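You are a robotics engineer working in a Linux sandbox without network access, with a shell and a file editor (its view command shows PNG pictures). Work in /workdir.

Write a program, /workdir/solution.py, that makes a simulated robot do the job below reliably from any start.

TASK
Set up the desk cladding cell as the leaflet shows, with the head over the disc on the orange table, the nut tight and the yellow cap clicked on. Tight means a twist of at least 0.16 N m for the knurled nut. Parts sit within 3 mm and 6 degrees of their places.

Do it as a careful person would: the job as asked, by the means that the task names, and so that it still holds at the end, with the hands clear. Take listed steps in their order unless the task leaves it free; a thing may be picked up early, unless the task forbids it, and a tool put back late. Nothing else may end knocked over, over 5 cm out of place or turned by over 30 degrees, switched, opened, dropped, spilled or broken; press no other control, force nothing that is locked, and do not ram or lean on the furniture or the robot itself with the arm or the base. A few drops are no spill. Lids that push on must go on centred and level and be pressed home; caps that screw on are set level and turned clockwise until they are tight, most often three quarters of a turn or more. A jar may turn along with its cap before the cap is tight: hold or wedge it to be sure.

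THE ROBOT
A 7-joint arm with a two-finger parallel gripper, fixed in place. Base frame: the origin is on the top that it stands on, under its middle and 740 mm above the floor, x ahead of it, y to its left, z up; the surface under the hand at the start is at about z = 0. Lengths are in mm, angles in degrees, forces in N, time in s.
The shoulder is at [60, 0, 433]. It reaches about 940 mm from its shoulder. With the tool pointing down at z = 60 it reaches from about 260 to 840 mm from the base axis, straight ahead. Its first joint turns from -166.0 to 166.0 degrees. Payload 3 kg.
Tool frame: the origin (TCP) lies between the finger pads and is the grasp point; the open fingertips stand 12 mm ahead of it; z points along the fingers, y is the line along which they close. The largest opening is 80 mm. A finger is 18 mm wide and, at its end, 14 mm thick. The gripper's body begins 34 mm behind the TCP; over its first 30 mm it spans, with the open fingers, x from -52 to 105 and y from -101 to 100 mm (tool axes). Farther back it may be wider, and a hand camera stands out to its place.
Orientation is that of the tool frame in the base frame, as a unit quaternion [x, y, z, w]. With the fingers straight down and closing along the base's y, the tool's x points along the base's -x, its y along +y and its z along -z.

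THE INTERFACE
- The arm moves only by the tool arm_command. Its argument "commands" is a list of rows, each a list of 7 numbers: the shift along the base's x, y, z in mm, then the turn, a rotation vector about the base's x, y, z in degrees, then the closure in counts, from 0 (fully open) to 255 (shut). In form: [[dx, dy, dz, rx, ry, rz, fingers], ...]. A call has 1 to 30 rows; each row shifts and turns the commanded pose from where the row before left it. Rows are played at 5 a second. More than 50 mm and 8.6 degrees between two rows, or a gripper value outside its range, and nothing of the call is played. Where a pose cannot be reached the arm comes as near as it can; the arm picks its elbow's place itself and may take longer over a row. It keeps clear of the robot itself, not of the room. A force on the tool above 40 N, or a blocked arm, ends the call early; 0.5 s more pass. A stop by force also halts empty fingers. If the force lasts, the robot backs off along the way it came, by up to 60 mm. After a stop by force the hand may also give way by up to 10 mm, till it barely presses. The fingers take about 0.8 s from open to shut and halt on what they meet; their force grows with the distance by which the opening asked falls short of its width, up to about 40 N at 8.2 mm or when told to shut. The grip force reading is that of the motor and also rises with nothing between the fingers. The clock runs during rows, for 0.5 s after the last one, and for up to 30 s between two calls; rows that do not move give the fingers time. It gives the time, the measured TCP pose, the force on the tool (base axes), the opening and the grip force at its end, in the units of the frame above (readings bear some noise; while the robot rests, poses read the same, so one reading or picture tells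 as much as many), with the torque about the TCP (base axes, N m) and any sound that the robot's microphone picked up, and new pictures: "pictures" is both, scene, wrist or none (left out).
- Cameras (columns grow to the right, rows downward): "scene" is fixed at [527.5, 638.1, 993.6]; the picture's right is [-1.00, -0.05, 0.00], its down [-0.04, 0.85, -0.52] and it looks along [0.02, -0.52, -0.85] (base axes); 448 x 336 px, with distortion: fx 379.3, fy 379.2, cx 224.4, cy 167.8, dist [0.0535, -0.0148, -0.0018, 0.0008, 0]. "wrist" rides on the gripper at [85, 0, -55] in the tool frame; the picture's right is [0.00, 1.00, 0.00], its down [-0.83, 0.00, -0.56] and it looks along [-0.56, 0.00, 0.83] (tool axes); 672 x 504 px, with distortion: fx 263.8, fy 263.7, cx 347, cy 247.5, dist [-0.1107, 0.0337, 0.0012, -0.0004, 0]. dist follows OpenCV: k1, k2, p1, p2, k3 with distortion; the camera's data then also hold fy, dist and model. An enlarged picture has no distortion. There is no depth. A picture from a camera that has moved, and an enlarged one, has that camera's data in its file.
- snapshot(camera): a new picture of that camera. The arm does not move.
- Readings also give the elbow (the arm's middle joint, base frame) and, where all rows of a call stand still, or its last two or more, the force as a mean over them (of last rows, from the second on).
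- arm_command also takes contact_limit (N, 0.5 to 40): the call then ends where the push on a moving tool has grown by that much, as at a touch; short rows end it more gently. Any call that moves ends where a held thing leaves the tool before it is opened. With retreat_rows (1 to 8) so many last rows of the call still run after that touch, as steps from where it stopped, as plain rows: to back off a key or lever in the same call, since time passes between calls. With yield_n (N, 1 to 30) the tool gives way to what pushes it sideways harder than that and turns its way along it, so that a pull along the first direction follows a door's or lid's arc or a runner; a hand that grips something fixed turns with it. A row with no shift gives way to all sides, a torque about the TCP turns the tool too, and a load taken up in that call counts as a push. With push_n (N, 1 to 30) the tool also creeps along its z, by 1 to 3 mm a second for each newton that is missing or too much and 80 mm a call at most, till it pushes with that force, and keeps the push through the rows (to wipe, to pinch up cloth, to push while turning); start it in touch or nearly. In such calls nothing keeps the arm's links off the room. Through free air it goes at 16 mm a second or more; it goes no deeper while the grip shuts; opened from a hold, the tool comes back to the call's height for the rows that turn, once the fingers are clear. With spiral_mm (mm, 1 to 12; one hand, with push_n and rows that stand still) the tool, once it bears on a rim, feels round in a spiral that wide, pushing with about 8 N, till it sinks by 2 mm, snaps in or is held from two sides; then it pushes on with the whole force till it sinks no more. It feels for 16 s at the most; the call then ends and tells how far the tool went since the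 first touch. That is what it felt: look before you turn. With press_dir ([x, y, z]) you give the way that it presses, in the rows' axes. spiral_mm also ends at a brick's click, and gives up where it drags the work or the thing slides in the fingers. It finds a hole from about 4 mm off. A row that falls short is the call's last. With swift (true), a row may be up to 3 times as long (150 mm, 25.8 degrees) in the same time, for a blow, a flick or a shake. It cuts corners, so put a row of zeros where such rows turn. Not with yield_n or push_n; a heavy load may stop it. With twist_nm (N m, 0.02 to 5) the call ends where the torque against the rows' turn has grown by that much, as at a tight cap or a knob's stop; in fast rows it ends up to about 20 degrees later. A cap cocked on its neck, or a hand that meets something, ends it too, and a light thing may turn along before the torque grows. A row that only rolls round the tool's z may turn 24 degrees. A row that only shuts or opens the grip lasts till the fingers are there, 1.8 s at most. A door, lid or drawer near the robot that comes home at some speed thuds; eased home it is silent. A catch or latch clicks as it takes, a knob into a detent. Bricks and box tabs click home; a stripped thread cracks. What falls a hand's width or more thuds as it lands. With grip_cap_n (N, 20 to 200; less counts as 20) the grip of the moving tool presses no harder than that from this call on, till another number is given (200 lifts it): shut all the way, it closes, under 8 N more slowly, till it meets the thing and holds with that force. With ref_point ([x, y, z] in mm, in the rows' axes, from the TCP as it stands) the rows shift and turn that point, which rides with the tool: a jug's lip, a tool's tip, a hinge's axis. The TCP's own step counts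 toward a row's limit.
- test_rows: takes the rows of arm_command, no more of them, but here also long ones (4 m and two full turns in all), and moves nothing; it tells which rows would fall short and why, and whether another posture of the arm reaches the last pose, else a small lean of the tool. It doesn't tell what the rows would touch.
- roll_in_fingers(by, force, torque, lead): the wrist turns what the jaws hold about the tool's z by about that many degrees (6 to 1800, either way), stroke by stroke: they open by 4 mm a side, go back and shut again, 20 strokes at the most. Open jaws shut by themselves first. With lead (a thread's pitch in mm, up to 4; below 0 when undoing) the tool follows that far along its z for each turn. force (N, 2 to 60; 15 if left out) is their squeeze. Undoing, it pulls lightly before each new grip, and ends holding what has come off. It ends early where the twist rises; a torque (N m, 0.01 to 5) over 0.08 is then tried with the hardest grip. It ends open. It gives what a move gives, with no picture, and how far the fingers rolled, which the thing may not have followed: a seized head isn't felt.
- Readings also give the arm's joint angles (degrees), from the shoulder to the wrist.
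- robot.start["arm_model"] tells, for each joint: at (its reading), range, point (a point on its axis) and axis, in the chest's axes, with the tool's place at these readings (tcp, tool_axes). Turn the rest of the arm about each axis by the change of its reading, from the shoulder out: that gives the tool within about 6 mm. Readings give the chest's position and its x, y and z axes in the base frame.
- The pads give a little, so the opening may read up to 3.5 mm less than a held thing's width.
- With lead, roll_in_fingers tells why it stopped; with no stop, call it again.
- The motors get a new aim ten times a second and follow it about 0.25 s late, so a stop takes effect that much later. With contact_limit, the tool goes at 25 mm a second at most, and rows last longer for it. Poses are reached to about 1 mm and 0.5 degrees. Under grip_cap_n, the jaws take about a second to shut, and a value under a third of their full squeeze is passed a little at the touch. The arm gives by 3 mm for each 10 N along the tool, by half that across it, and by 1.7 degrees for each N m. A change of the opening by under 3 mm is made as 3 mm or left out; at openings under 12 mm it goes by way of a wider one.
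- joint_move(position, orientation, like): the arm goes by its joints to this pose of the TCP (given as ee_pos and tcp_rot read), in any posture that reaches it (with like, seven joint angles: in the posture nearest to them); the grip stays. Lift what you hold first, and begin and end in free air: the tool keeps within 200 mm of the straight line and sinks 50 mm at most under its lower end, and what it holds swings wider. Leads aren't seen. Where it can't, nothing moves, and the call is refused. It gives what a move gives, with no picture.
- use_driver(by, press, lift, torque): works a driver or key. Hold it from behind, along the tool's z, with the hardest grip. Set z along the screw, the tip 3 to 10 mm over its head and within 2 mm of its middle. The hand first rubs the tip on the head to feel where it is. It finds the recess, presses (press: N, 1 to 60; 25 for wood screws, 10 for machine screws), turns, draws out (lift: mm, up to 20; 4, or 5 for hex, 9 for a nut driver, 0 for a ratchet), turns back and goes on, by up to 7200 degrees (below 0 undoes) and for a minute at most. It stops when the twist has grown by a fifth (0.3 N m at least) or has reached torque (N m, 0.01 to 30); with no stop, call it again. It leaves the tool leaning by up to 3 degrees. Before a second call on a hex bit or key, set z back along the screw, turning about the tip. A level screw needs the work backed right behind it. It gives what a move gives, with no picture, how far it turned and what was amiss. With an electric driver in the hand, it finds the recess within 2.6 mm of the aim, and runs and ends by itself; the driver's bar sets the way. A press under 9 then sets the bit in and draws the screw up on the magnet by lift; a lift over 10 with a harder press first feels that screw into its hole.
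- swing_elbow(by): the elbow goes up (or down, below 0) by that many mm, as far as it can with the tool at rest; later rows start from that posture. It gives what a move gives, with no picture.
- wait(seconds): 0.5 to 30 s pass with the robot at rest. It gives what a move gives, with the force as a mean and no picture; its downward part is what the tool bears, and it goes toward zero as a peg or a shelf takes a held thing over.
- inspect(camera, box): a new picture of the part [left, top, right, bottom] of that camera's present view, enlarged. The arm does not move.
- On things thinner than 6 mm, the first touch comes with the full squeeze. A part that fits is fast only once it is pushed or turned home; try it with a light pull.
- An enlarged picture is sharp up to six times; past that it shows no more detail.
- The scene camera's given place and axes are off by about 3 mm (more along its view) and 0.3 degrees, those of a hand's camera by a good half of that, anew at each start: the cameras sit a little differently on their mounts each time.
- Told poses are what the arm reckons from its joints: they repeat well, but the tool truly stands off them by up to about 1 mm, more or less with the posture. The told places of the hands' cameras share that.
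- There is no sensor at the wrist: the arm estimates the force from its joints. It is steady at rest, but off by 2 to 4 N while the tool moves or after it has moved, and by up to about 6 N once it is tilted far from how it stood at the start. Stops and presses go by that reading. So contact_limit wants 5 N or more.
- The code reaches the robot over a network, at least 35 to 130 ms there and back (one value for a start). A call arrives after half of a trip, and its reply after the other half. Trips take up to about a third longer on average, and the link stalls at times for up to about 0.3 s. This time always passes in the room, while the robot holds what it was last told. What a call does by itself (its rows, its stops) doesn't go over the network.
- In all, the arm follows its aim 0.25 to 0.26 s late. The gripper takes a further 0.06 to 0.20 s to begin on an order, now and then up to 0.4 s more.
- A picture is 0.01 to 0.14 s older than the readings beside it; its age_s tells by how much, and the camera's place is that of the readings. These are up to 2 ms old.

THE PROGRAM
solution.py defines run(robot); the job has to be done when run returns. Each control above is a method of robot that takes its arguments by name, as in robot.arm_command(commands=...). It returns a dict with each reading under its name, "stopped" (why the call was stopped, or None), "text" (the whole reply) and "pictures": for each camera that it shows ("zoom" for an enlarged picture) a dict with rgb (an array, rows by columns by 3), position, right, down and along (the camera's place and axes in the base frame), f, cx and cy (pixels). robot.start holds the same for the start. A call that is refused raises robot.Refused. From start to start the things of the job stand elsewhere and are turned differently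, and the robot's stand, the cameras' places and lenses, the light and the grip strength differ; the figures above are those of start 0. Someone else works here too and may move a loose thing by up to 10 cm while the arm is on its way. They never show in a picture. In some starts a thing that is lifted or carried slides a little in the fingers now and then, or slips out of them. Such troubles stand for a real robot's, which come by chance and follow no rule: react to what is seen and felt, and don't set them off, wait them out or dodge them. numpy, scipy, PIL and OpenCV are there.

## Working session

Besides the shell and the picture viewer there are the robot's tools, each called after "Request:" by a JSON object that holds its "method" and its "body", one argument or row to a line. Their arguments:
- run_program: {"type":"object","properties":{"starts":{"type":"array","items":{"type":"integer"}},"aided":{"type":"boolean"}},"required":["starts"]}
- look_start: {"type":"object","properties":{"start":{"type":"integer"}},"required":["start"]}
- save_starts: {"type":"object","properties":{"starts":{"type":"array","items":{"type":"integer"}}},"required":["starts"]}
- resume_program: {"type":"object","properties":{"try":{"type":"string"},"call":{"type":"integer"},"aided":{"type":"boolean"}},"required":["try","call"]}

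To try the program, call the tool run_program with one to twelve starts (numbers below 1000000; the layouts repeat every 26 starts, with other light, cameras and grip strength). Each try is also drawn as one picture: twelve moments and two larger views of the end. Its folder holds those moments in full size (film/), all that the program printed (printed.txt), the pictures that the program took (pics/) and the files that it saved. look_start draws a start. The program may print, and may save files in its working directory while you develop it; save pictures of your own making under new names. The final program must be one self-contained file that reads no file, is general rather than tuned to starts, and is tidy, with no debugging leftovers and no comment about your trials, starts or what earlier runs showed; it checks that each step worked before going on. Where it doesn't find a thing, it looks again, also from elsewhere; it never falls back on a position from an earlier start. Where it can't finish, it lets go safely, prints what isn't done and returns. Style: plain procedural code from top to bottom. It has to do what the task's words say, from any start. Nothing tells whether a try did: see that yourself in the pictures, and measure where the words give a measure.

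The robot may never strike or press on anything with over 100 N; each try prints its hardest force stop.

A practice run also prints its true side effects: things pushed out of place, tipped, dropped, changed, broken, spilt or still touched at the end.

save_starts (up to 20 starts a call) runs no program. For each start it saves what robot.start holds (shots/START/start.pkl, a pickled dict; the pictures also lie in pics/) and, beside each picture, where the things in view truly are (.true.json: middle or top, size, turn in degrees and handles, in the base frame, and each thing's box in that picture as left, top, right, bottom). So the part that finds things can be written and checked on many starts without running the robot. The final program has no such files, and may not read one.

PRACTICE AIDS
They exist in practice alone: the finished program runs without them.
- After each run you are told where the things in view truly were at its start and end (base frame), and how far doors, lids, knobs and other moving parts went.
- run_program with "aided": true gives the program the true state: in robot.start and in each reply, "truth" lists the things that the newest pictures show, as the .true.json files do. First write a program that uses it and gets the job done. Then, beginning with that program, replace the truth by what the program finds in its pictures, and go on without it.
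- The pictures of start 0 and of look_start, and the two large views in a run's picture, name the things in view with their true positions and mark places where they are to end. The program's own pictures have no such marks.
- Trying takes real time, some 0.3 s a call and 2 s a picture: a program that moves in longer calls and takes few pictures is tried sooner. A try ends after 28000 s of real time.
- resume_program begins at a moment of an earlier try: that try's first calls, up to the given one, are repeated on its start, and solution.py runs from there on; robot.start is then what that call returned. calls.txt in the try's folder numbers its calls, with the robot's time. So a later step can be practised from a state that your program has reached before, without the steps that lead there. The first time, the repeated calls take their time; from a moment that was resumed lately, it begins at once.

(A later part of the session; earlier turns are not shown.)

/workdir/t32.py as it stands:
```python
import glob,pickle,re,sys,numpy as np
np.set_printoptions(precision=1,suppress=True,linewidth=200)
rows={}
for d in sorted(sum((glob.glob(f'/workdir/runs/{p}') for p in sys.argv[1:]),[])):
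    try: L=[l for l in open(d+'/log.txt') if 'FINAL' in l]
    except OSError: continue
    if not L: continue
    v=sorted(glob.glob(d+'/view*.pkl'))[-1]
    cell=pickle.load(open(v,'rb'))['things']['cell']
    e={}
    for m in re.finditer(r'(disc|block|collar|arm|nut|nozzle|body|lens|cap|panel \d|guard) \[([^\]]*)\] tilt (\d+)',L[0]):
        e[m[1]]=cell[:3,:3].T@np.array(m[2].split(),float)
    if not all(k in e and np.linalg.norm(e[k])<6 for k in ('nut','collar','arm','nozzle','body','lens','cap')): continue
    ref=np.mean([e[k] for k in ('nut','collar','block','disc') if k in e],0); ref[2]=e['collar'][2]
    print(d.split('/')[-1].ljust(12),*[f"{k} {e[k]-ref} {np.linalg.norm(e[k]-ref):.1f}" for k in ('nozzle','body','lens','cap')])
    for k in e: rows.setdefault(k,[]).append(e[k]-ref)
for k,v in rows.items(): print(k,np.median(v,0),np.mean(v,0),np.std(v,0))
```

```bash
cd /workdir && cat src/30_arm.py
```

```text
# ---------------------------------------------------------------- the arm's joints

def learn_arm(start):
    model, origin, axes = start["arm_model"], np.array(start["chest position"]), np.array(start["chest axes"])
    S.rest = np.radians(model["at"])
    S.low, S.high = np.radians(np.array(model["range"]) + [4, -4]).T
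    S.low[3], S.high[1] = np.radians(33), S.high[1] + np.radians(3)
    S.pivots, S.axes = np.array(model["point"]) @ axes + origin, unit(np.array(model["axis"]) @ axes)
    S.rest_tool = pose(np.array(model["tcp"]) @ axes + origin,
                       Rotation.from_matrix((np.array(model["tool_axes"]) @ axes).T).as_matrix())
    S.shoulder = S.pivots[0]


def forward(joints):
    """Tool poses, and the joints' pivots and axes, for rows of joint angles."""
    n = len(joints)
    R, shift = np.tile(np.eye(3), (n, 1, 1)), np.zeros((n, 3))
    pivots, axes = np.empty((n, 7, 3)), np.empty((n, 7, 3))
    for j in range(7):
        pivots[:, j], axes[:, j] = R @ S.pivots[j] + shift, R @ S.axes[j]
        K, a = np.cross(np.eye(3), S.axes[j]), (joints[:, j] - S.rest[j])[:, None, None]
        R = R @ (np.eye(3) + np.sin(a) * K + (1 - np.cos(a)) * (K @ K))
        shift = pivots[:, j] - R @ S.pivots[j]
    T = np.tile(np.eye(4), (n, 1, 1))
    T[:, :3, :3], T[:, :3, 3] = R, shift
    return T @ S.rest_tool, pivots, axes


def inverse(tools, joints):
    """Joint angles near the given ones for each tool pose, and whether they reach it."""
    joints, left = np.clip(joints, S.low, S.high), np.arange(len(tools))
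    for _ in range(25):
        T, pivots, axes = forward(joints[left])
        twist = Rotation.from_matrix(tools[left, :3, :3] @ T[:, :3, :3].transpose(0, 2, 1)).as_rotvec()
        error = np.concatenate([(tools[left, :3, 3] - T[:, :3, 3]) / 300, twist], 1)
        J = np.concatenate([np.cross(axes, T[:, None, :3, 3] - pivots) / 300, axes], 2)
        off = np.linalg.norm(error, axis=1) > 0.002
        left, error, J = left[off], error[off], J[off]
        if not len(left):
            break
        for _ in range(2):
            step = (J @ np.linalg.solve(J.transpose(0, 2, 1) @ J + 5e-4 * np.eye(6), error[..., None]))[..., 0]
            J = J * ~((joints[left] <= S.low) & (step < 0) | (joints[left] >= S.high) & (step > 0))[..., None]
        joints[left] = np.clip(joints[left] + step / np.maximum(1, np.abs(step).max(1, keepdims=True) / 0.4), S.low, S.high)
    return joints, ~np.isin(np.arange(len(tools)), left)


def awkwardness(joints):
    room = np.degrees(np.minimum(joints - S.low, S.high - joints))
    return (1.2 * joints[..., 2] ** 2 + 0.4 * joints[..., 4] ** 2
            + (np.maximum(0, 1 - room / [15, 10, 15, 12, 15, 15, 25]) ** 2).sum(-1))


def postures(tools, ground, rise=0):
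    """The easiest joint angles for each tool pose and their awkwardness, infinite where there are none.

    The tool must also be able to go straight up from there by the rise.
    """
    seeds = np.radians([[-1.2 * swung, 15, swung, 115, 0, 45, 0] for swung in (0, -45, 45)]
                       + [[0, 20, 0, 150, flipped, 0, 0] for flipped in (-140, 140)])
    tools = np.repeat(tools, len(seeds), 0)
    start, reach = np.tile(seeds, (len(tools) // len(seeds), 1)), tools[:, :2, 3] - S.shoulder[:2]
    start[:, 0] += np.arctan2(reach[:, 1], reach[:, 0])
    spin = forward(start)[0][:, :3, :3].transpose(0, 2, 1) @ tools[:, :3, :3]
    roll, midway = np.arctan2(spin[:, 1, 0] - spin[:, 0, 1], spin[:, 0, 0] + spin[:, 1, 1]), (S.low[6] + S.high[6]) / 2
    start[:, 6] = (roll - midway + np.pi) % (2 * np.pi) + midway - np.pi
    joints, good = inverse(tools, start)
    good &= arm_room(ground, joints) > 0
    cost = np.full(len(tools), np.inf)
    if good.any():
        above, reached = inverse(lifted(tools[good], rise), joints[good])
        reached &= np.abs(above - joints[good]).max(1) < 0.7
        cost[good] = np.where(reached, np.maximum(awkwardness(joints[good]), awkwardness(above)), np.inf)
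    best = len(seeds) * np.arange(len(tools) // len(seeds)) + cost.reshape(-1, len(seeds)).argmin(1)
    return joints[best], cost[best]


# ---------------------------------------------------------------- room to move

MAP_CORNER, MAP_SIZE = np.array([-700, -1100]), (960, 1104)


def grow(heights, cells):
    return cv2.dilate(heights, cv2.getStructuringElement(cv2.MORPH_ELLIPSE, (2 * cells + 1, 2 * cells + 1)))


def map_index(points, pitch=2):
    index = ((points[..., :2] - MAP_CORNER) / pitch).astype(int)
    return tuple(np.clip(index[..., k], 0, MAP_SIZE[k] * 2 // pitch - 1) for k in (0, 1))


def height_map(without=(), floor=0):
    """Heights of all known things on a 2 mm grid, widened by 2, 6 and 14 mm and by the arm's girth."""
    heights = np.full(MAP_SIZE, floor, np.float32)
    for name, T in S.things.items():
        if name not in without and name != S.held:
            shape = WOBBLY_NOZZLE if name == "nozzle" and T[2, 2] > 0.9 and T[2, 3] < 10 else SHAPES[name]
            points = apply(T, skin(shape, 4 if name in ROOM + ["leaflet"] else 1.4))
            np.maximum.at(heights, map_index(points), points[:, 2])
    tight = grow(heights, 1)
    wide = grow(tight, 2)
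    coarse = heights.reshape(MAP_SIZE[0] // 4, 4, -1, 4).max((1, 3))
    girth = np.max([grow(coarse, cells) + rise for cells, rise in ((8, 22), (7, 42), (5, 57), (3, 63))], 0)
    return SimpleNamespace(bare=heights, tight=tight, wide=wide, roomy=grow(wide, 4), girth=girth)


def headroom(heights, poses, points):
    """For each pose, how far the points that ride with it stay above the heights."""
    points, poses, gaps = points.astype(np.float32), poses.astype(np.float32), []
    for some in np.array_split(poses, 1 + len(poses) // 30):
        world = points @ some[:, :3, :3].transpose(0, 2, 1) + some[:, None, :3, 3]
        gaps.append((world[..., 2] - heights[map_index(world)]).min(1))
    return np.concatenate(gaps)


def arm_room(ground, joints):
    """How far the wrist, the forearm and the elbow stay above the things on the desk, and off the shoulder."""
    T, pivots, axes = forward(joints)
    wrist, side, back = pivots[:, 5], axes[:, 5], -axes[:, 4]
    balls = np.stack([T[:, :3, 3] - 205 * T[:, :3, 2], wrist, wrist + 70 * side, wrist + 60 * (side + back),
                      wrist + 50 * side + 130 * back, wrist + 25 * side + 200 * back, wrist + 270 * back, pivots[:, 3]], 1)
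    own_base = np.linalg.norm(balls[..., :2] - S.shoulder[:2], axis=-1) < 230
    own_base[:, :5] = False
    gaps = [np.linalg.norm(balls[:, :5] - (S.shoulder + side * axes[:, 1:2]), axis=-1) - 145 for side in (-70, 70)]
    return np.hstack([*gaps, np.where(own_base, 99, balls[..., 2] - ground.girth[map_index(balls, 8)])]).min(1)


def arm_solids():
    """The links of the arm as rods, each with its pose."""
    (tool,), (pivots,), _ = forward(S.joints[None])
    ends = S.shoulder * [1, 1, 0], S.shoulder, pivots[3], pivots[5], tool[:3, 3] - 190 * tool[:3, 2]
    return {f"link {k}": ((rod(0, 0, -50, 50 + round(np.linalg.norm(last - first), -1), 72),), pose(first, swing(Z, last - first)))
            for k, (first, last) in enumerate(zip(ends, ends[1:]))}


def carried_points():
    points = [skin(HAND, 14), skin(fingers(S.opening), 10)]
    if S.held:
        points.append(apply(S.in_hand, skin(SHAPES[S.held], 9)))
    return np.concatenate(points)


# ---------------------------------------------------------------- moving

def note(reply):
    """Keeps the readings of a reply."""
    S.tool = pose(reply["ee_pos"], Rotation.from_quat(reply["tcp_rot"]).as_matrix())
    S.joints, S.opening, S.force = np.radians(reply["joint angles"]), reply["opening"], np.array(reply["force"])
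    S.heard += str(reply.get("heard", ""))
    dbg_reply(reply)  #DBG
    return reply


def play(rows, **options):
    """Plays rows, and keeps track of the pose that the arm is told to hold."""
    for first in range(0, len(rows), 30):
        batch = np.array(rows[first:first + 30], float)
        reply = note(S.robot.arm_command(commands=[[*row, S.closure] for row in batch.tolist()], **options))
        for row in batch:
            S.aim = about(S.aim[:3, 3], row) @ S.aim
        if reply["stopped"] or "push_n" in options or "out of reach" in reply["text"]:
            S.aim = S.tool
            break
    return reply


def steps_between(first, last, stride):
    step = np.concatenate([last[:3, 3] - first[:3, 3], rotation_between(first, last)])
    n = int(max(np.linalg.norm(step[:3]) / stride, np.linalg.norm(step[3:]) / 6)) + 1
    return [step / n] * n


def off_by(tool):
    return np.linalg.norm(tool[:3, 3] - S.tool[:3, 3]), np.linalg.norm(rotation_between(S.tool, tool))


def check_arrival(tool, reply):
    if S.held and S.opening < S.held_width - (0.5 if S.held_width < 6 else 2):
        raise Trouble(f"the {S.held} slipped in the fingers")
    if reply["stopped"] or max(off_by(tool)) > 4:
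        raise Trouble(f"the arm stopped {off_by(tool)[0]:.0f} mm short: {reply['stopped']}")


def line(*tools, stride=25, **options):
    """Goes through the poses in straight lines."""
    rows = [row for first, last in zip((S.aim,) + tools, tools) for row in steps_between(first, last, stride)]
    check_arrival(tools[-1], play(rows, **options))


def closure_for(opening):
    return int(round(255 * (1 - np.clip(opening, 0, 80) / 80.2)))


def set_jaws(opening):
    S.closure = closure_for(opening)
    play([np.zeros(6)] * 2)


def by_joints(tool, joints, halvings=3):
    """Goes to a pose in the given posture. A way that the robot refuses is taken in halves."""
    try:
        reply = note(S.robot.joint_move(position=tool[:3, 3].tolist(), like=np.degrees(joints).tolist(),
                                        orientation=Rotation.from_matrix(tool[:3, :3]).as_quat().tolist()))
    except S.robot.Refused:
        log("   refused", halvings, np.degrees(S.joints).round(), np.degrees(joints).round(), sys.exc_info()[1])  #DBG
        if not halvings:
            return line(tool)
        halfway = (S.joints + joints) / 2
        by_joints(forward(halfway[None])[0][0], halfway, halvings - 1)
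        return by_joints(tool, joints, halvings - 1)
    log("   posture off", np.degrees(S.joints - joints).round()) if np.abs(S.joints - joints).max() > 0.2 else 0  #DBG
    S.aim = tool if max(off_by(tool)) < 2 else S.tool
    check_arrival(tool, reply)


def sweep(first, last):
    """Joint angles at short steps along the way between two postures."""
    return np.linspace(first, last, int(np.abs(last - first).max() / 0.03) + 2)


def straight_up(tool, joints):
    """Poses from this one upward, as far as the arm gets, each with its joint angles."""
    way = [(tool, joints)]
    while tool[2, 3] < 430:
        tool = lifted(tool, 45)
        (joints,), (good,) = inverse(tool[None], joints[None])
        if not good or np.abs(joints - way[-1][1]).max() > 0.35:
            break
        way.append((tool, joints))
    return way


def climb(way, ground, points):
    """A way that gets higher than the straight one, found by trying small swerves, leans and swings of the elbow."""
    ways = [way[:k + 1] for k in range(len(way))]
    for _ in range(40):
        ways.sort(key=lambda way: 30 * awkwardness(way[-1][1]) + 4 * len(way) - way[-1][0][2, 3])
        if ways[0][-1][0][2, 3] > 380:
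            break
        parents = [ways[int(k) % len(ways)] for k in S.chance.exponential(12, 120)]
        steps = S.chance.normal([0, 0, 22, 0, 0, 0], [20, 20, 16, 5, 5, 4], (120, 6)) * S.chance.uniform(0.3, 1.3, (120, 1))
        tools = np.array([about(way[-1][0][:3, 3], step) @ way[-1][0] for way, step in zip(parents, steps)])
        before = np.array([way[-1][1] for way in parents])
        after, good = inverse(tools, before + S.chance.normal(0, 0.12, before.shape))
        good &= (np.abs(after - before).max(1) < 0.4) & (arm_room(ground, after) > 0)
        for share in 1, 0.65, 0.3:
            between = forward(before[good] + share * (after - before)[good])[0]
            good[good] = headroom(ground.wide, between, points) > 4
        ways += [parents[k] + [(tools[k], after[k])] for k in np.flatnonzero(good)]
    return ways[0]


def crossing(ups, downs, ground, points):
    """The postures along the lowest clear way from the foot of one way up to the foot of another, or None."""
    cramped = arm_room(ground, S.joints[None])[0] <= 5
    for i, j in sorted(np.ndindex(len(ups), len(downs)), key=sum):
        path = sweep(ups[i][1], downs[j][1])
        poses, clear = forward(path)[0], arm_room(ground, path) > 5
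        if clear[clear[:12].argmax() * cramped:].all() and headroom(ground.roomy, poses, points).min() > 18:
            length = np.linalg.norm(np.diff(poses[:, :3, 3], axis=0), axis=1).sum()
            between = np.linspace(0, len(path) - 1, int(length / 350) + 2)[1:-1].astype(int)
            log("travel", i, j, "to", downs[0][0][:3, 3], "q", np.degrees(downs[0][1]).round())  #DBG
            return [joints for _, joints in ups[:i + 1]] + list(path[between]) + [joints for _, joints in downs[j::-1]]


def strain(first, lasts, ground, points):
    """How long, awkward and cramped the ways from one posture to each of some others are."""
    paths = np.linspace(first, lasts, 3 + int(np.abs(lasts - first).max() / 0.07))
    joints = paths.reshape(-1, 7)
    poses = forward(joints)[0]
    lacks = [6 - headroom(ground.wide, poses, points), 35 - headroom(ground.roomy, poses, points), 10 - arm_room(ground, joints)]
    burden = 1 + awkwardness(joints) + [12, 1.5, 12] @ np.sqrt(np.maximum(lacks, 0))
    travelled = np.linalg.norm(np.diff(poses[:, :3, 3].reshape(len(paths), -1, 3), axis=0), axis=2).sum(0)
    length = travelled / 200 + np.linalg.norm(lasts - first, axis=1)
    return length * (length + burden.reshape(len(paths), -1).mean(0))


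def detour(ups, downs, ground, points):
    """The postures along a clear way from one way up to another that swerves by a posture found by trial, or None."""
    first, last = ups[-1][1], downs[-1][1]
    tries = np.clip(S.chance.normal((first + last) / 2, 0.35, (150, 7)), S.low, S.high)
    best = tries[sum(strain(end, tries, ground, points) for end in (first, last)).argmin()]
    between = [(forward(best[None])[0][0], best)]
    there, onward = crossing(ups, between, ground, points), crossing(between, downs, ground, points)
    return there and onward and there + onward[1:]


def eased(stops, ground, points):
    """Shifts and drops the stops of a winding way, by trial, to make it short and roomy."""
    for scale in np.geomspace(0.1, 0.02, 30):
        for k in range(len(stops) - 2, 0, -1):
            slack = (stops[k - 1] + stops[k + 1]) / 2 - stops[k]
            tries = stops[k] + S.chance.normal(0, scale, (16, 7)) + S.chance.random((16, 1)) ** 2 * slack
            tries = np.clip([stops[k - 1], stops[k], *tries], S.low, S.high)
            best = sum(strain(stops[k + side], tries, ground, points) for side in (-1, 1)).argmin()
            stops[k:k + 1] = [tries[best]] if best else []
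    return stops


def travel(tool, joints, ground):
    """Goes by the joints to a pose in free air: up, across as low as is clear, and down."""
    points, ends = carried_points(), (straight_up(S.tool, S.joints), straight_up(tool, joints))
    stops = crossing(*ends, ground, points)
    for _ in range(5):
        if not stops:
            log("climbing")  #DBG
            higher = [climb(way, ground, points) for way in ends]
            stops = crossing(*higher, ground, points) or detour(*higher, ground, points)
            stops = stops and eased(stops, ground, points)
    if not stops:
        raise Trouble("there is no clear way for the arm")
    for stop in stops[1:-1]:
        by_joints(forward(stop[None])[0][0], stop)
    by_joints(tool, joints)
```

```bash
cd /workdir && python3 t32.py '047*' '050*' '036*' '032*'; for r in 032_start100 032_start101 032_start105 036_start114 036_start124; do echo $r; grep -E "truth (head arm|powder|head body|lens|yellow)" runs/$r/log.txt | tail -12 | cut -c1-120; done
```

```text
032_start100 nozzle [ 1.1 -1.5 -2. ] 2.7 body [ 0.1 -1.4 -2. ] 2.4 lens [-0.9 -1.3 -2. ] 2.6 cap [-0.9 -1.4 -1. ] 2.0
032_start101 nozzle [ 0.2  0.2 -2. ] 2.0 body [ 0.1  0.3 -2. ] 2.0 lens [ 0.2  0.4 -2. ] 2.0 cap [-1.2  0.2 -1. ] 1.6
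032_start102 nozzle [ 0.7 -0.4 -2. ] 2.1 body [ 0.6 -0.3 -2. ] 2.1 lens [-0.1 -0.9 -2. ] 2.2 cap [-0.8 -0.4 -1. ] 1.3
032_start103 nozzle [ 0.6 -0.1 -2. ] 2.1 body [-0.2 -0.8 -2. ] 2.2 lens [-0.9 -0.1 -2. ] 2.2 cap [-2.2 -0.1 -1. ] 2.4
032_start104 nozzle [ 0.6 -0.3 -2. ] 2.1 body [-0.9 -0.2 -2. ] 2.2 lens [-1.6  0.5 -2. ] 2.6 cap [-1.5  0.4 -1. ] 1.9
032_start105 nozzle [ 1. -0. -2.] 2.2 body [ 0.   0.1 -2. ] 2.0 lens [ 0.   0.2 -2. ] 2.0 cap [-1.  -0.1 -1. ] 1.4
032_start106 nozzle [ 1.  -1.1 -2. ] 2.5 body [-0. -1. -2.] 2.2 lens [-0. -1. -2.] 2.2 cap [-1.  -1.1 -1. ] 1.8
032_start107 nozzle [ 1.1  1.2 -2. ] 2.6 body [ 0.1  1.3 -2. ] 2.4 lens [-0.9  0.3 -2. ] 2.2 cap [-1.9  0.2 -1. ] 2.1
032_start108 nozzle [ 1.  1. -2.] 2.4 body [ 0.   1.1 -2. ] 2.3 lens [ 0.   1.1 -2. ] 2.3 cap [-1.  1. -1.] 1.7
032_start109 nozzle [ 1.   1.2 -2. ] 2.5 body [ 0.   1.3 -2. ] 2.4 lens [-1.   1.3 -2. ] 2.6 cap [-1.   1.2 -1. ] 1.8
032_start110 nozzle [ 0.4  0.1 -2. ] 2.0 body [ 0.5  0.2 -2. ] 2.1 lens [-1.   0.3 -2. ] 2.3 cap [-1.   0.1 -1. ] 1.4
032_start111 nozzle [ 0.8 -1.2 -2. ] 2.5 body [-0.2 -1.1 -2. ] 2.3 lens [-0.2 -2.1 -2. ] 2.9 cap [-1.2 -2.2 -1. ] 2.7
036_start114 nozzle [ 1.2 -1.1 -2. ] 2.6 body [ 0.2 -1.  -2. ] 2.2 lens [ 0.2 -2.  -2. ] 2.8 cap [-0.8 -2.1 -1. ] 2.5
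036_start118 nozzle [ 1. -0. -2.] 2.2 body [ 0.3 -0.6 -2. ] 2.1 lens [-0.4 -1.3 -2. ] 2.4 cap [-1.1 -0.7 -1. ] 1.7
036_start121 nozzle [ 1.1  1.  -1. ] 1.8 body [ 0.1  0.1 -1. ] 1.0 lens [ 0.1  1.1 -2. ] 2.3 cap [-0.9  1.  -1. ] 1.7
036_start123 nozzle [ 1. -0. -2.] 2.2 body [ 0.  -0.9 -2. ] 2.2 lens [-1.   0.1 -2. ] 2.2 cap [-1.  0. -1.] 1.4
036_start124 nozzle [ 1.1 -0.9 -2. ] 2.4 body [ 0.1 -1.8 -2. ] 2.7 lens [-0.9 -1.8 -2. ] 2.8 cap [-1.9 -1.9 -1. ] 2.9
036_start125 nozzle [ 0.7 -1.1 -2. ] 2.4 body [-1.3 -0.  -2. ] 2.4 lens [-2.3 -0.  -2. ] 3.0 cap [-2.3 -0.1 -1. ] 2.5
036_start127 nozzle [ 0.   0.4 -2. ] 2.0 body [-0.6 -0.2 -2. ] 2.1 lens [-0.7 -0.2 -2. ] 2.1 cap [-1.4  0.4 -1. ] 1.8
036_start128 nozzle [ 0.9 -0.1 -2. ] 2.2 body [-0.5 -0.  -2. ] 2.1 lens [-1.2  0.7 -2. ] 2.4 cap [-1.2  0.6 -1. ] 1.7
036_start129 nozzle [ 1.4  0.8 -1. ] 1.9 body [-0.1  0.8 -1. ] 1.3 lens [-1.5  0.9 -2. ] 2.7 cap [-2.2  1.5 -1. ] 2.8
036_start130 nozzle [ 0.6  0.6 -2. ] 2.2 body [-0.1  0.  -2. ] 2.0 lens [-0.8  0.7 -2. ] 2.3 cap [-1.5 -0.1 -1. ] 1.8
050_start390 nozzle [ 0.9  0.2 -2. ] 2.2 body [ 0.2 -0.3 -2. ] 2.0 lens [-0.5  0.4 -2. ] 2.1 cap [-0.5  0.2 -1. ] 1.1
050_start391 nozzle [ 0.9  0.1 -2. ] 2.2 body [-0.1  0.2 -2. ] 2.0 lens [-0.1  0.2 -2. ] 2.0 cap [-1.1  0.1 -1. ] 1.5
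050_start392 nozzle [ 1.1  0.  -1. ] 1.5 body [ 1.1  0.1 -1. ] 1.5 lens [ 0.1  0.2 -1. ] 1.0 cap [0.1 0.  0. ] 0.1
050_start393 nozzle [ 1.  -0.1 -2. ] 2.2 body [ 0.  0. -2.] 2.0 lens [-1.  1. -2.] 2.4 cap [-2.   0.9 -1. ] 2.4
050_start397 nozzle [ 0.5 -1.1 -2. ] 2.4 body [ 0.5 -0.  -2. ] 2.1 lens [ 0.5 -0.9 -2. ] 2.3 cap [-0.5 -1.2 -1. ] 1.6
050_start399 nozzle [ 1.  -0.3 -2. ] 2.3 body [ 0.  -0.2 -2. ] 2.0 lens [-1.  -0.2 -2. ] 2.2 cap [-1.  -0.3 -1. ] 1.4
050_start400 nozzle [ 1.3 -0.1 -2. ] 2.4 body [ 0.3  0.  -2. ] 2.0 lens [-0.7 -0.  -2. ] 2.1 cap [-1.7 -0.1 -1. ] 2.0
050_start403 nozzle [ 1.   0.9 -2. ] 2.4 body [ 0.  0. -2.] 2.0 lens [-0.  1. -2.] 2.2 cap [-0.   0.9 -1. ] 1.3
050_start409 nozzle [ 0.8  0.  -2. ] 2.2 body [-0.2  0.2 -2. ] 2.0 lens [-1.2  0.3 -2. ] 2.3 cap [-1.2  0.1 -1. ] 1.6
050_start412 nozzle [ 0.5 -0.1 -2. ] 2.1 body [-0.5 -1.1 -2. ] 2.3 lens [-0.5 -0.1 -2. ] 2.1 cap [-1.5 -0.2 -1. ] 1.8
disc [ 0.  0. -0.] [0.  0.1 0. ] [0.4 0.3 0. ]
block [ 0.1 -0.  -0. ] [ 0.1  0.  -0. ] [0.4 0.2 0. ]
collar [ 0. -0.  0.] [-0.  -0.1  0. ] [0.3 0.3 0. ]
arm [ 0.  0. -1.] [-0.1 -0.  -1. ] [0.3 0.3 0. ]
nut [-0.1  0.   0.5] [-0.1  0.   0.5] [0.2 0.2 0. ]
nozzle [ 1. -0. -2.] [ 0.9 -0.1 -1.9] [0.3 0.7 0.3]
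body [ 0. -0. -2.] [-0.  -0.2 -1.9] [0.4 0.7 0.3]
lens [-0.7  0.2 -2. ] [-0.6 -0.  -2. ] [0.6 0.9 0.2]
cap [-1.1  0.  -1. ] [-1.2 -0.1 -1. ] [0.6 0.9 0.2]
panel 1 [ 0.9 -0.2  0.5] [   5.  -103.8   -0.1] [  7.  153.9   0.9]
panel 2 [-0.2 -0.8  0.5] [-26.  -71.2  -0.1] [ 38.2 105.    0.9]
panel 3 [ 0.7 -0.   0.5] [  5.  -38.   -0.1] [ 7.  56.6  0.9]
guard [ 0.1 -1.2 -0. ] [ 43.2 -52.9  -1.6] [64.1 79.8  5.5]
032_start100
[530s 527r]       truth lens barrel [513.0, 287.0, 205.0] yaw -43.0 tilt 1
[532s 529r]       truth lens barrel [513.0, 289.0, 205.0] yaw -43.0 tilt 1
[551s 547r]       truth yellow dust cap [421.0, 475.0, 48.0] yaw -14.0 tilt 0
[554s 550r]       truth yellow dust cap [498.0, 403.0, 222.0] yaw 50.0 tilt 0
[556s 552r]       truth yellow dust cap [513.0, 288.0, 375.0] yaw 113.0 tilt 1
[557s 553r]       truth yellow dust cap [513.0, 288.0, 330.0] yaw 113.0 tilt 1
[558s 554r]       truth yellow dust cap [513.0, 287.0, 285.0] yaw 113.0 tilt 1
[561s 558r]       truth yellow dust cap [513.0, 287.0, 247.0] yaw 113.0 tilt 1
[562s 561r]       truth yellow dust cap [513.0, 287.0, 242.0] yaw 113.0 tilt 1
[563s 561r]       truth yellow dust cap [513.0, 288.0, 239.0] yaw 113.0 tilt 1
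[564s 562r]       truth yellow dust cap [513.0, 287.0, 237.0] yaw 113.0 tilt 1
[566s 564r]       truth yellow dust cap [513.0, 287.0, 227.0] yaw 113.0 tilt 1
032_start101
[581s 667r]       truth lens barrel [406.0, 0.0, 218.0] yaw -75.0 tilt 1
[582s 668r]       truth lens barrel [407.0, 0.0, 215.0] yaw -75.0 tilt 1
[585s 669r]       truth lens barrel [407.0, 0.0, 205.0] yaw -75.0 tilt 1
[607s 691r]       truth yellow dust cap [716.0, 365.0, 47.0] yaw -49.0 tilt 0
[611s 694r]       truth yellow dust cap [654.0, 152.0, 242.0] yaw 67.0 tilt 1
[615s 697r]       truth yellow dust cap [407.0, 0.0, 285.0] yaw -177.0 tilt 2
[618s 700r]       truth yellow dust cap [407.0, 0.0, 247.0] yaw -176.0 tilt 1
[619s 705r]       truth yellow dust cap [407.0, 0.0, 243.0] yaw -176.0 tilt 1
[620s 705r]       truth yellow dust cap [407.0, 0.0, 239.0] yaw -176.0 tilt 1
[620s 706r]       truth yellow dust cap [407.0, 0.0, 237.0] yaw -176.0 tilt 1
[623s 708r]       truth yellow dust cap [407.0, 0.0, 228.0] yaw -176.0 tilt 1
[625s 711r]       truth yellow dust cap [408.0, 1.0, 226.0] yaw -176.0 tilt 1
032_start105
[510s 537r]       truth lens barrel [288.0, 288.0, 222.0] yaw -56.0 tilt 2
[511s 537r]       truth lens barrel [288.0, 288.0, 218.0] yaw -56.0 tilt 2
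[511s 538r]       truth lens barrel [288.0, 288.0, 216.0] yaw -56.0 tilt 2
[514s 541r]       truth lens barrel [288.0, 288.0, 205.0] yaw -56.0 tilt 2
[532s 560r]       truth yellow dust cap [305.0, 619.0, 48.0] yaw -91.0 tilt 0
[534s 562r]       truth yellow dust cap [335.0, 482.0, 216.0] yaw -81.0 tilt 1
[536s 563r]       truth yellow dust cap [288.0, 287.0, 284.0] yaw -70.0 tilt 2
[539s 566r]       truth yellow dust cap [288.0, 288.0, 247.0] yaw -70.0 tilt 1
[540s 569r]       truth yellow dust cap [288.0, 288.0, 242.0] yaw -70.0 tilt 1
[541s 570r]       truth yellow dust cap [287.0, 289.0, 239.0] yaw -70.0 tilt 1
[542s 570r]       truth yellow dust cap [288.0, 288.0, 237.0] yaw -70.0 tilt 1
[544s 573r]       truth yellow dust cap [287.0, 288.0, 227.0] yaw -70.0 tilt 1
036_start114
[544s 774r]       truth lens barrel [513.0, 288.0, 219.0] yaw 127.0 tilt 0
[544s 775r]       truth lens barrel [512.0, 287.0, 216.0] yaw 127.0 tilt 0
[547s 778r]       truth lens barrel [513.0, 287.0, 205.0] yaw 127.0 tilt 0
[574s 801r]       truth yellow dust cap [252.0, 234.0, 48.0] yaw -37.0 tilt 0
[584s 827r]       truth yellow dust cap [305.0, 266.0, 97.0] yaw 25.0 tilt 1
[586s 829r]       truth yellow dust cap [343.0, 287.0, 150.0] yaw 96.0 tilt 4
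[589s 830r]       truth yellow dust cap [456.0, 293.0, 257.0] yaw 144.0 tilt 5
[591s 840r]       truth yellow dust cap [514.0, 287.0, 285.0] yaw -147.0 tilt 2
[594s 849r]       truth yellow dust cap [514.0, 288.0, 247.0] yaw -147.0 tilt 1
[596s 855r]       truth yellow dust cap [514.0, 287.0, 242.0] yaw -147.0 tilt 1
[596s 858r]       truth yellow dust cap [513.0, 287.0, 239.0] yaw -147.0 tilt 1
[599s 866r]       truth yellow dust cap [514.0, 287.0, 227.0] yaw -147.0 tilt 1
036_start124
[500s 795r]       truth lens barrel [286.0, -237.0, 225.0] yaw 145.0 tilt 1
[503s 799r]       truth lens barrel [287.0, -238.0, 222.0] yaw 145.0 tilt 1
[503s 800r]       truth lens barrel [288.0, -237.0, 219.0] yaw 145.0 tilt 1
[504s 800r]       truth lens barrel [287.0, -238.0, 216.0] yaw 145.0 tilt 1
[507s 803r]       truth lens barrel [287.0, -238.0, 205.0] yaw 146.0 tilt 1
[527s 828r]       truth yellow dust cap [481.0, -143.0, 48.0] yaw -117.0 tilt 0
[530s 841r]       truth yellow dust cap [286.0, -237.0, 285.0] yaw -53.0 tilt 2
[533s 849r]       truth yellow dust cap [287.0, -238.0, 247.0] yaw -53.0 tilt 0
[534s 855r]       truth yellow dust cap [286.0, -237.0, 243.0] yaw -53.0 tilt 0
[535s 857r]       truth yellow dust cap [287.0, -238.0, 240.0] yaw -53.0 tilt 1
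[536s 859r]       truth yellow dust cap [287.0, -237.0, 238.0] yaw -53.0 tilt 1
[538s 865r]       truth yellow dust cap [286.0, -237.0, 228.0] yaw -53.0 tilt 1
```

```bash
cd /workdir && tail -n +1 runs/051_start158/calls.txt | sed -n '1,5p' | cut -c1-250; for s in 143 144 145 146 147 148 149 150 151 152 153 154; do echo -n "$s: "; grep -h "true up" runs/047_start$s/log.txt | sed 's/.*true up//' | tr '\n' '|'; echo; done; for s in 390 391 392 393 397 399 400 403 409 412; do echo -n "$s: "; grep -h "true up" runs/050_start$s/log.txt | sed 's/.*true up//' | tr '\n' '|'; echo; done
```

```text
1 1.7 s joint_move
2 1.8 s snapshot
3 6.1 s joint_move
4 6.1 s inspect
5 9.0 s joint_move
143:  [   1.35    0.1  -107.12] [-20.95  38.95 144.92] [-1.8  1.  -1.6]| [   1.36   -1.13 -145.76] [-20.57  38.03 183.66] [-0.6  0.8  0.2]| [   3.04    0.42 -180.68] [-19.69  38.49 219.08] [-3.2  1.3  2.8]|
144:  [   0.21   -2.18 -106.32] [-21.11  39.16 144.32] [-0.8  2.7  0.9]| [   2.18   -1.55 -144.94] [-20.59  38.32 182.84] [-1.9  2.5  2.6]| [   1.74   -3.93 -179.73] [-19.45  38.75 218.63] [-3.   3.6  3.5]|
145: 
146: 
147:  [   1.51    0.34 -106.65] [-21.36  38.02 144.25] [-1.   1.2 -2.4]| [   1.48   -0.42 -145.  ] [-20.43  38.08 182.8 ] [-2.4 -1.3 -2.2]| [   3.81   -0.39 -179.89] [-19.42  38.46 218.3 ] [-5.3  0.2  2. ]|
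148:  [   1.01   -2.58 -105.71] [-22.25  37.85 143.91] [-1.7  4.7  1.9]| [  -0.7    -3.22 -145.12] [-20.84  38.22 183.23] [-0.6  4.6  2.7]| [  -0.89   -4.07 -179.41] [-19.16  38.2  218.51] [0.8 2.8 4.8]|
149:  [   1.42    0.47 -106.06] [-21.32  37.93 144.16] [-2.6  0.2 -0.8]| [   3.31    0.44 -144.54] [-21.46  37.42 182.74] [-4.4  0.6 -1.5]| [   4.95    0.98 -179.93] [-19.29  38.17 218.34] [-4.5 -0.5  3.1]|
150:  [  -0.06   -1.96 -106.8 ] [-21.49  37.78 144.91] [-1.5  2.6  0. ]| [   0.43   -2.98 -144.58] [-21.63  37.54 182.89] [-2.4  4.2  3.7]| [  -0.86   -4.11 -179.87] [-20.28  38.55 218.66] [-3.   4.1  2.5]|
151:  [  -0.48   -1.79 -106.82] [-21.46  38.13 145.02] [-0.7  5.6  1.2]| [  -0.66   -3.   -145.72] [-20.73  38.01 183.82] [-1.3  1.1  0.2]| [   0.58   -3.62 -179.98] [-18.98  38.01 218.28] [-1.3  1.7 -0.8]|
152:  [   1.12    1.38 -106.39] [-20.78  38.6  144.39] [ 0.4 -0.9 -0.6]| [   0.03    3.32 -145.72] [-19.68  37.55 184.72] [-0.1 -2.2 -1.6]| [  -0.44    4.06 -179.98] [-19.55  38.14 218.38] [ 0.1 -2.9  0.8]|
153:  [   1.15   -1.9  -106.3 ] [-21.75  37.51 144.3 ] [-1.3  2.2  1.8]| [   2.08   -1.41 -144.88] [-21.33  36.85 183.29] [-2.9  3.9  1.3]| [   2.7    -3.46 -179.71] [-19.61  38.26 218.61] [-2.3  1.4  4.2]|
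154:  [   0.86   -1.11 -106.44] [-21.11  37.26 144.34] [-0.2  0.4  2.1]| [   1.98   -2.07 -145.44] [-20.67  37.99 183.24] [-0.6 -0.7 -0.2]| [   3.81   -2.94 -179.53] [-20.74  37.43 217.77] [-2.1  0.8  1.7]|
390:  [   0.37   -0.95 -107.09] [-21.35  37.94 145.09] [-0.4  1.7  0.5]| [   0.81   -1.81 -145.31] [-20.66  37.65 183.21] [ 1.6 -1.2 -1.5]| [   2.96   -2.98 -180.83] [-19.82  38.37 219.13] [-2.2  1.6  0.8]|
391:  [   1.04   -1.8  -104.8 ] [-21.38  38.51 142.91] [-3.7  2.8  3.4]| [   2.74   -0.86 -145.17] [-20.84  38.16 183.67] [-1.6  1.1  2.3]| [   3.74   -0.26 -180.21] [-19.83  37.95 218.71] [-3.7  0.7  4.7]|
392:  [   0.79   -2.94 -106.53] [-21.56  37.56 143.84] [0.5 4.4 1.8]| [  -0.01   -2.55 -145.07] [-20.58  38.23 183.17] [1.2 1.  1.2]| [  -0.29   -3.23 -179.63] [-19.64  37.59 218.23] [1.  2.4 1.9]|
393:  [  -0.32   -1.04 -106.43] [-21.48  38.18 144.54] [5.5 5.4 3.3]| [  -0.55   -1.65 -144.17] [-20.82  38.02 182.58] [6.8 8.8 4.3]| [  -0.23   -3.5  -180.06] [-20.07  38.34 217.96] [2.5 4.2 0.6]|
397:  [  -1.19    2.28 -105.29] [-20.78  37.34 143.58] [-0.9 -2.8  0.4]| [  -1.17    1.93 -144.63] [-20.45  37.99 183.03] [ 1.1 -4.5  1.5]| [  -0.35    3.09 -179.95] [-19.95  38.08 218.45] [ 2.9 -3.7  0.3]|
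399:  [   2.49    0.78 -106.16] [-21.73  37.73 144.17] [-1.4 -1.7 -0.9]| [   2.35   -0.35 -144.93] [-21.35  38.29 183.23] [-3.1 -1.1 -0.5]| [   4.06   -0.32 -179.89] [-20.27  38.12 218.49] [-4.6 -0.5  1.7]|
400:  [   0.46    1.83 -106.5 ] [-21.63  38.02 144.4 ] [-1.1 -3.2  3.5]| [  -0.25    2.56 -145.06] [-20.32  37.96 183.46] [ 0.  -2.6  3.3]| [  -0.66    3.13 -180.  ] [-19.4   38.34 218.5 ] [-0.2 -2.8  3.9]|
403:  [   0.81    0.12 -106.45] [-20.91  38.88 144.45] [-2.   2.2  1.5]| [   2.06   -0.68 -145.88] [-20.57  38.42 183.58] [-0.3  0.   0. ]| [   3.5    -0.77 -179.75] [-20.04  38.09 218.06] [-2.8  3.9 -1.3]|
409:  [   0.95   -0.43 -107.38] [-21.03  37.4  145.28] [-1.9  3.8  0.6]| [   2.5     1.52 -145.64] [-21.48  37.67 183.95] [-0.7  2.1  2.2]| [   3.26    0.67 -180.66] [-20.21  38.06 218.96] [-1.   3.6  1.6]|
412:  [   0.38    2.56 -106.51] [-20.74  37.46 144.71] [-1.4 -0.9 -0.6]| [  -1.35    2.01 -145.7 ] [-19.91  37.75 183.3 ] [0.3 0.2 0.1]| [  -0.43    4.13 -179.89] [-19.49  37.58 218.29] [-1.6 -1.6  2.4]|
```

```bash
cd /workdir && for r in 050_start393 050_start400; do echo $r; awk '/held (body|lens|cap)/{f=1} f' runs/$r/log.txt | grep -E "truth (head arm|powder|head body|lens|yellow)|true up|seated|host|held|short|steer" | cut -c1-170 | tail -60; done | head -130
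```

```text
050_start393
[1524s 2001r] host nozzle share 0.66 moved [ 0.57 -0.2   0.41] [-1.03 -0.39  0.  ]
[1524s 2002r] held body share 0.59 4 moved [-0.11 -0.04 -0.1 ] [-0.01 -0.5   0.01] first 0.59 0.29 TRUE-EST [ 0.5 -0.4 -0.1] tilt 1/0.3
[1526s 2004r]       truth head body [439.0, -238.0, 187.0] yaw 157.0 tilt 1
[1527s 2005r]       truth head body [439.0, -238.0, 184.0] yaw 157.0 tilt 1
[1528s 2006r]       truth head body [439.0, -239.0, 181.0] yaw 157.0 tilt 1
[1528s 2006r]    steer [0.07 0.58 0.13] [ 0.2  -0.36  0.  ]
[1530s 2009r]       truth head body [439.0, -238.0, 169.0] yaw 157.0 tilt 1
[1530s 2009r] short [ 0.03 -0.55 -0.23] [4.7 3.1 5.5]
[1530s 2009r] short [ 0.03 -0.55 -0.23] [4.7 3.1 5.5]
[1530s 2009r] short [ 0.03 -0.55 -0.23] [4.7 3.1 5.5]
[1530s 2009r] short [ 0.03 -0.55 -0.23] [4.7 3.1 5.5]
[1532s 2012r] true up [  -0.32   -1.04 -106.43] [-21.48  38.18 144.54] [5.5 5.4 3.3]
[1536s 2016r] seated body 0.94 1.34 TRUE-EST [-0.1  0.7 -0.3] tilt 1/1.3
[1582s 2054r]       truth lens barrel [867.0, -267.0, 62.0] yaw -162.0 tilt 0
[1584s 2054r]       truth lens barrel [867.0, -267.0, 106.0] yaw -162.0 tilt 0
[1585s 2055r]       truth lens barrel [857.0, -211.0, 18.0] yaw -175.0 tilt 90
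[1671s 2212r]       truth lens barrel [823.0, -121.0, 18.0] yaw -170.0 tilt 90
[1746s 2281r]       truth lens barrel [823.0, -121.0, 58.0] yaw -171.0 tilt 90
[1748s 2283r]       truth lens barrel [629.0, -278.0, 162.0] yaw -155.0 tilt 57
[1750s 2284r]       truth lens barrel [439.0, -238.0, 310.0] yaw -124.0 tilt 2
[1751s 2285r]       truth lens barrel [439.0, -238.0, 265.0] yaw -124.0 tilt 2
[1751s 2286r] host body share 0.6 moved [ 0.02  0.13 -0.76] [-0.2   0.05 -0.01]
[1751s 2288r] held lens share 0.65 4 moved [-0.12  0.02  0.15] [-0.08 -0.06  0.09] first 0.65 0.5 TRUE-EST [ 0.  -0.5  0.1] tilt 2/1.7
[1755s 2291r]       truth lens barrel [440.0, -238.0, 226.0] yaw -124.0 tilt 0
[1755s 2292r] host body share 0.65 moved [ 0.13 -0.42  0.43] [-1.14 -0.1  -0.  ]
[1755s 2294r] held lens share 0.67 4 moved [ 0.29 -0.03 -0.24] [-0.04 -0.07  0.05] first 0.67 0.47 TRUE-EST [0.4 0.4 0.1] tilt 0/0.1
[1758s 2296r]       truth lens barrel [439.0, -238.0, 222.0] yaw -124.0 tilt 0
[1758s 2296r]       truth lens barrel [439.0, -238.0, 220.0] yaw -124.0 tilt 0
[1759s 2297r]       truth lens barrel [439.0, -237.0, 216.0] yaw -124.0 tilt 0
[1759s 2297r]    steer [-0.09 -0.7   0.48] [-0.63  0.23  0.  ]
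[1762s 2300r]       truth lens barrel [439.0, -238.0, 205.0] yaw -124.0 tilt 0
[1762s 2300r] short [-0.31 -0.2   0.22] [5.6 5.4 4.4]
[1762s 2300r] short [-0.31 -0.2   0.22] [5.6 5.4 4.4]
[1762s 2300r] short [-0.31 -0.2   0.22] [5.6 5.4 4.4]
[1762s 2300r] short [-0.31 -0.2   0.22] [5.6 5.4 4.4]
[1764s 2304r] true up [  -0.55   -1.65 -144.17] [-20.82  38.02 182.58] [6.8 8.8 4.3]
[1765s 2306r]       truth lens barrel [439.0, -238.0, 204.0] yaw -125.0 tilt 1
[1767s 2308r] seated lens 0.57 0.92 TRUE-EST [ 0.   0.3 -0.5] tilt 1/0.9
[1783s 2321r]       truth yellow dust cap [647.0, -241.0, 48.0] yaw 74.0 tilt 0
[1789s 2329r]       truth yellow dust cap [440.0, -239.0, 285.0] yaw -156.0 tilt 1
[1789s 2331r] host lens share 0.68 moved [-0.36  0.99 -0.33] [-0.57 -0.44  0.04]
[1789s 2331r] held cap share 0.75 1 moved [-1.03  0.07  0.33] [-0.01 -0.51 -0.  ] first 0.75 0.78 TRUE-EST [-0.3  0.5  0.4] tilt 1/1.2
[1792s 2334r]       truth yellow dust cap [439.0, -237.0, 247.0] yaw -156.0 tilt 1
[1792s 2335r] host lens share 0.71 moved [-0.   -0.23 -0.42] [-0.95  0.03 -0.01]
[1792s 2336r] held cap share 0.82 1 moved [0.06 0.02 0.01] [-0.01 -0.01 -0.  ] first 0.82 0.85 TRUE-EST [-0.2  0.1  1. ] tilt 1/0.1
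[1793s 2337r]       truth yellow dust cap [439.0, -237.0, 243.0] yaw -156.0 tilt 1
[1794s 2338r]       truth yellow dust cap [439.0, -237.0, 240.0] yaw -156.0 tilt 1
[1795s 2338r]       truth yellow dust cap [439.0, -236.0, 237.0] yaw -156.0 tilt 1
[1795s 2338r]    steer [ 0.25 -0.95 -0.11] [-0.48  0.4   0.  ]
[1797s 2341r]       truth yellow dust cap [438.0, -237.0, 227.0] yaw -156.0 tilt 1
[1797s 2341r] short [-0.15 -0.05 -1.09] [1.9 1.8 2.1]
[1797s 2341r] short [-0.15 -0.05 -1.09] [1.9 1.8 2.1]
[1797s 2341r] short [-0.15 -0.05 -1.09] [1.9 1.8 2.1]
[1797s 2341r] short [-0.15 -0.05 -1.09] [1.9 1.8 2.1]
[1801s 2349r]       truth lens barrel [438.0, -240.0, 205.0] yaw -124.0 tilt 0
[1801s 2349r]       truth yellow dust cap [438.0, -240.0, 227.0] yaw -156.0 tilt 0
[1801s 2349r] true up [  -0.23   -3.5  -180.06] [-20.07  38.34 217.96] [2.5 4.2 0.6]
[1802s 2350r]       truth lens barrel [439.0, -237.0, 204.0] yaw -125.0 tilt 1
[1802s 2350r]       truth yellow dust cap [439.0, -236.0, 226.0] yaw -156.0 tilt 1
[1804s 2351r] seated cap 0.0 0.0 TRUE-EST [0.1 1.2 1.2] tilt 1/0.0
050_start400
[643s 832r]       truth head body [511.0, 287.0, 182.0] yaw 52.0 tilt 0
[644s 834r]       truth head body [510.0, 288.0, 179.0] yaw 52.0 tilt 1
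[644s 834r]    steer [0.78 0.16 0.32] [-0.22  0.11  0.  ]
[646s 838r]       truth head body [511.0, 288.0, 169.0] yaw 52.0 tilt 1
[646s 838r] short [ 0.5  -0.08  2.48] [ 0.1 -1.3  3. ]
[646s 838r] short [ 0.5  -0.08  2.48] [ 0.1 -1.3  3. ]
[646s 838r] short [ 0.5  -0.08  2.48] [ 0.1 -1.3  3. ]
[646s 838r] short [ 0.5  -0.08  2.48] [ 0.1 -1.3  3. ]
[648s 841r] true up [   0.46    1.83 -106.5 ] [-21.63  38.02 144.4 ] [-1.1 -3.2  3.5]
[649s 842r]       truth head body [511.0, 287.0, 168.0] yaw 53.0 tilt 1
[651s 849r] seated body 1.79 1.17 TRUE-EST [-0.2  0.1  0.3] tilt 1/1.2
[671s 865r]       truth lens barrel [477.0, 142.0, 62.0] yaw -114.0 tilt 0
[672s 866r]       truth lens barrel [478.0, 141.0, 107.0] yaw -114.0 tilt 0
[674s 867r]       truth lens barrel [477.0, 143.0, 152.0] yaw -114.0 tilt 0
[679s 870r]       truth lens barrel [512.0, 286.0, 309.0] yaw 97.0 tilt 1
[680s 871r]       truth lens barrel [512.0, 287.0, 263.0] yaw 97.0 tilt 1
[680s 873r] host body share 0.72 moved [ 0.43 -0.12  0.22] [ 0.97  0.02 -0.06]
[680s 873r] held lens share 0.62 1 moved [ 0.44 -0.01 -0.32] [-0.   -0.37 -0.  ] first 0.62 0.55 TRUE-EST [-0.   0.2 -0.9] tilt 1/1.6
[683s 875r]       truth lens barrel [512.0, 287.0, 225.0] yaw 97.0 tilt 0
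[683s 877r] host body share 0.69 moved [-0.2   0.22  0.1 ] [1.42 0.59 0.02]
[683s 882r] held lens share 0.61 4 moved [-0.17  0.04  0.04] [-0.03 -0.28 -0.  ] first 0.61 0.52 TRUE-EST [ 0.2  0.6 -0.5] tilt 0/0.5
[686s 883r]       truth lens barrel [512.0, 287.0, 221.0] yaw 97.0 tilt 1
[686s 884r]       truth lens barrel [512.0, 287.0, 219.0] yaw 97.0 tilt 1
[687s 885r]       truth lens barrel [511.0, 286.0, 217.0] yaw 97.0 tilt 1
[687s 885r]    steer [ 0.49  0.73 -0.64] [-0.34 -0.28  0.  ]
[690s 888r]       truth lens barrel [512.0, 287.0, 205.0] yaw 97.0 tilt 1
[690s 888r] short [0.03 0.63 1.04] [-0.1 -2.2  7.9]
[690s 888r] short [0.03 0.63 1.04] [-0.1 -2.2  7.9]
[690s 888r] short [0.03 0.63 1.04] [-0.1 -2.2  7.9]
[690s 888r] short [0.03 0.63 1.04] [-0.1 -2.2  7.9]
[692s 891r]       truth head body [512.0, 289.0, 169.0] yaw 54.0 tilt 1
[692s 891r]       truth lens barrel [511.0, 290.0, 205.0] yaw 97.0 tilt 1
[692s 891r] true up [  -0.25    2.56 -145.06] [-20.32  37.96 183.46] [ 0.  -2.6  3.3]
[693s 892r]       truth lens barrel [512.0, 287.0, 204.0] yaw 96.0 tilt 1
[695s 894r] seated lens 0.86 0.73 TRUE-EST [0.7 0.2 0.2] tilt 1/0.7
[712s 919r]       truth yellow dust cap [252.0, 234.0, 48.0] yaw -36.0 tilt 0
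[713s 921r]       truth yellow dust cap [252.0, 234.0, 93.0] yaw -36.0 tilt 0
[714s 922r]       truth yellow dust cap [252.0, 234.0, 137.0] yaw -37.0 tilt 0
[717s 924r]       truth yellow dust cap [512.0, 287.0, 329.0] yaw -132.0 tilt 0
[718s 925r]       truth yellow dust cap [512.0, 287.0, 284.0] yaw -131.0 tilt 0
[718s 927r] host lens share 0.75 moved [ 0.67  0.38 -0.12] [ 0.44 -0.44 -0.03]
[718s 928r] held cap share 0.82 1 moved [-0.42 -0.04  0.36] [ 0.01  0.19 -0.  ] first 0.82 0.8 TRUE-EST [-0.  -0.4  0.5] tilt 0/0.8
[720s 930r]       truth yellow dust cap [512.0, 287.0, 246.0] yaw -132.0 tilt 0
[720s 932r] host lens share 0.74 moved [-0.21 -0.01  0.11] [0.84 0.05 0.  ]
[720s 934r] held cap share 0.87 1 moved [ 0.   -0.01  0.  ] [ 0.01 -0.09 -0.  ] first 0.87 0.85 TRUE-EST [-0.1 -0.   0.6] tilt 0/0.5
[722s 935r]       truth yellow dust cap [512.0, 287.0, 242.0] yaw -132.0 tilt 0
[723s 936r]       truth yellow dust cap [512.0, 287.0, 239.0] yaw -132.0 tilt 0
[724s 937r]       truth yellow dust cap [512.0, 286.0, 237.0] yaw -132.0 tilt 0
[724s 937r]    steer [ 0.49  0.72 -0.15] [-0.33 -0.53  0.  ]
[726s 939r]       truth yellow dust cap [512.0, 287.0, 227.0] yaw -132.0 tilt 0
[726s 939r] short [-0.09  0.48 -0.75] [ 1.1 -1.4  3.7]
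[726s 939r] short [-0.09  0.48 -0.75] [ 1.1 -1.4  3.7]
[726s 939r] short [-0.09  0.48 -0.75] [ 1.1 -1.4  3.7]
[726s 939r] short [-0.09  0.48 -0.75] [ 1.1 -1.4  3.7]
[730s 948r]       truth lens barrel [512.0, 290.0, 205.0] yaw 96.0 tilt 1
[730s 948r]       truth yellow dust cap [512.0, 290.0, 227.0] yaw -132.0 tilt 1
[730s 948r] true up [  -0.66    3.13 -180.  ] [-19.4   38.34 218.5 ] [-0.2 -2.8  3.9]
[731s 950r]       truth lens barrel [512.0, 287.0, 204.0] yaw 96.0 tilt 1
[731s 950r]       truth yellow dust cap [512.0, 286.0, 226.0] yaw -132.0 tilt 1
[733s 950r] seated cap 0.0 0.0 TRUE-EST [ 0.  -0.7  1.2] tilt 1/0.0
```

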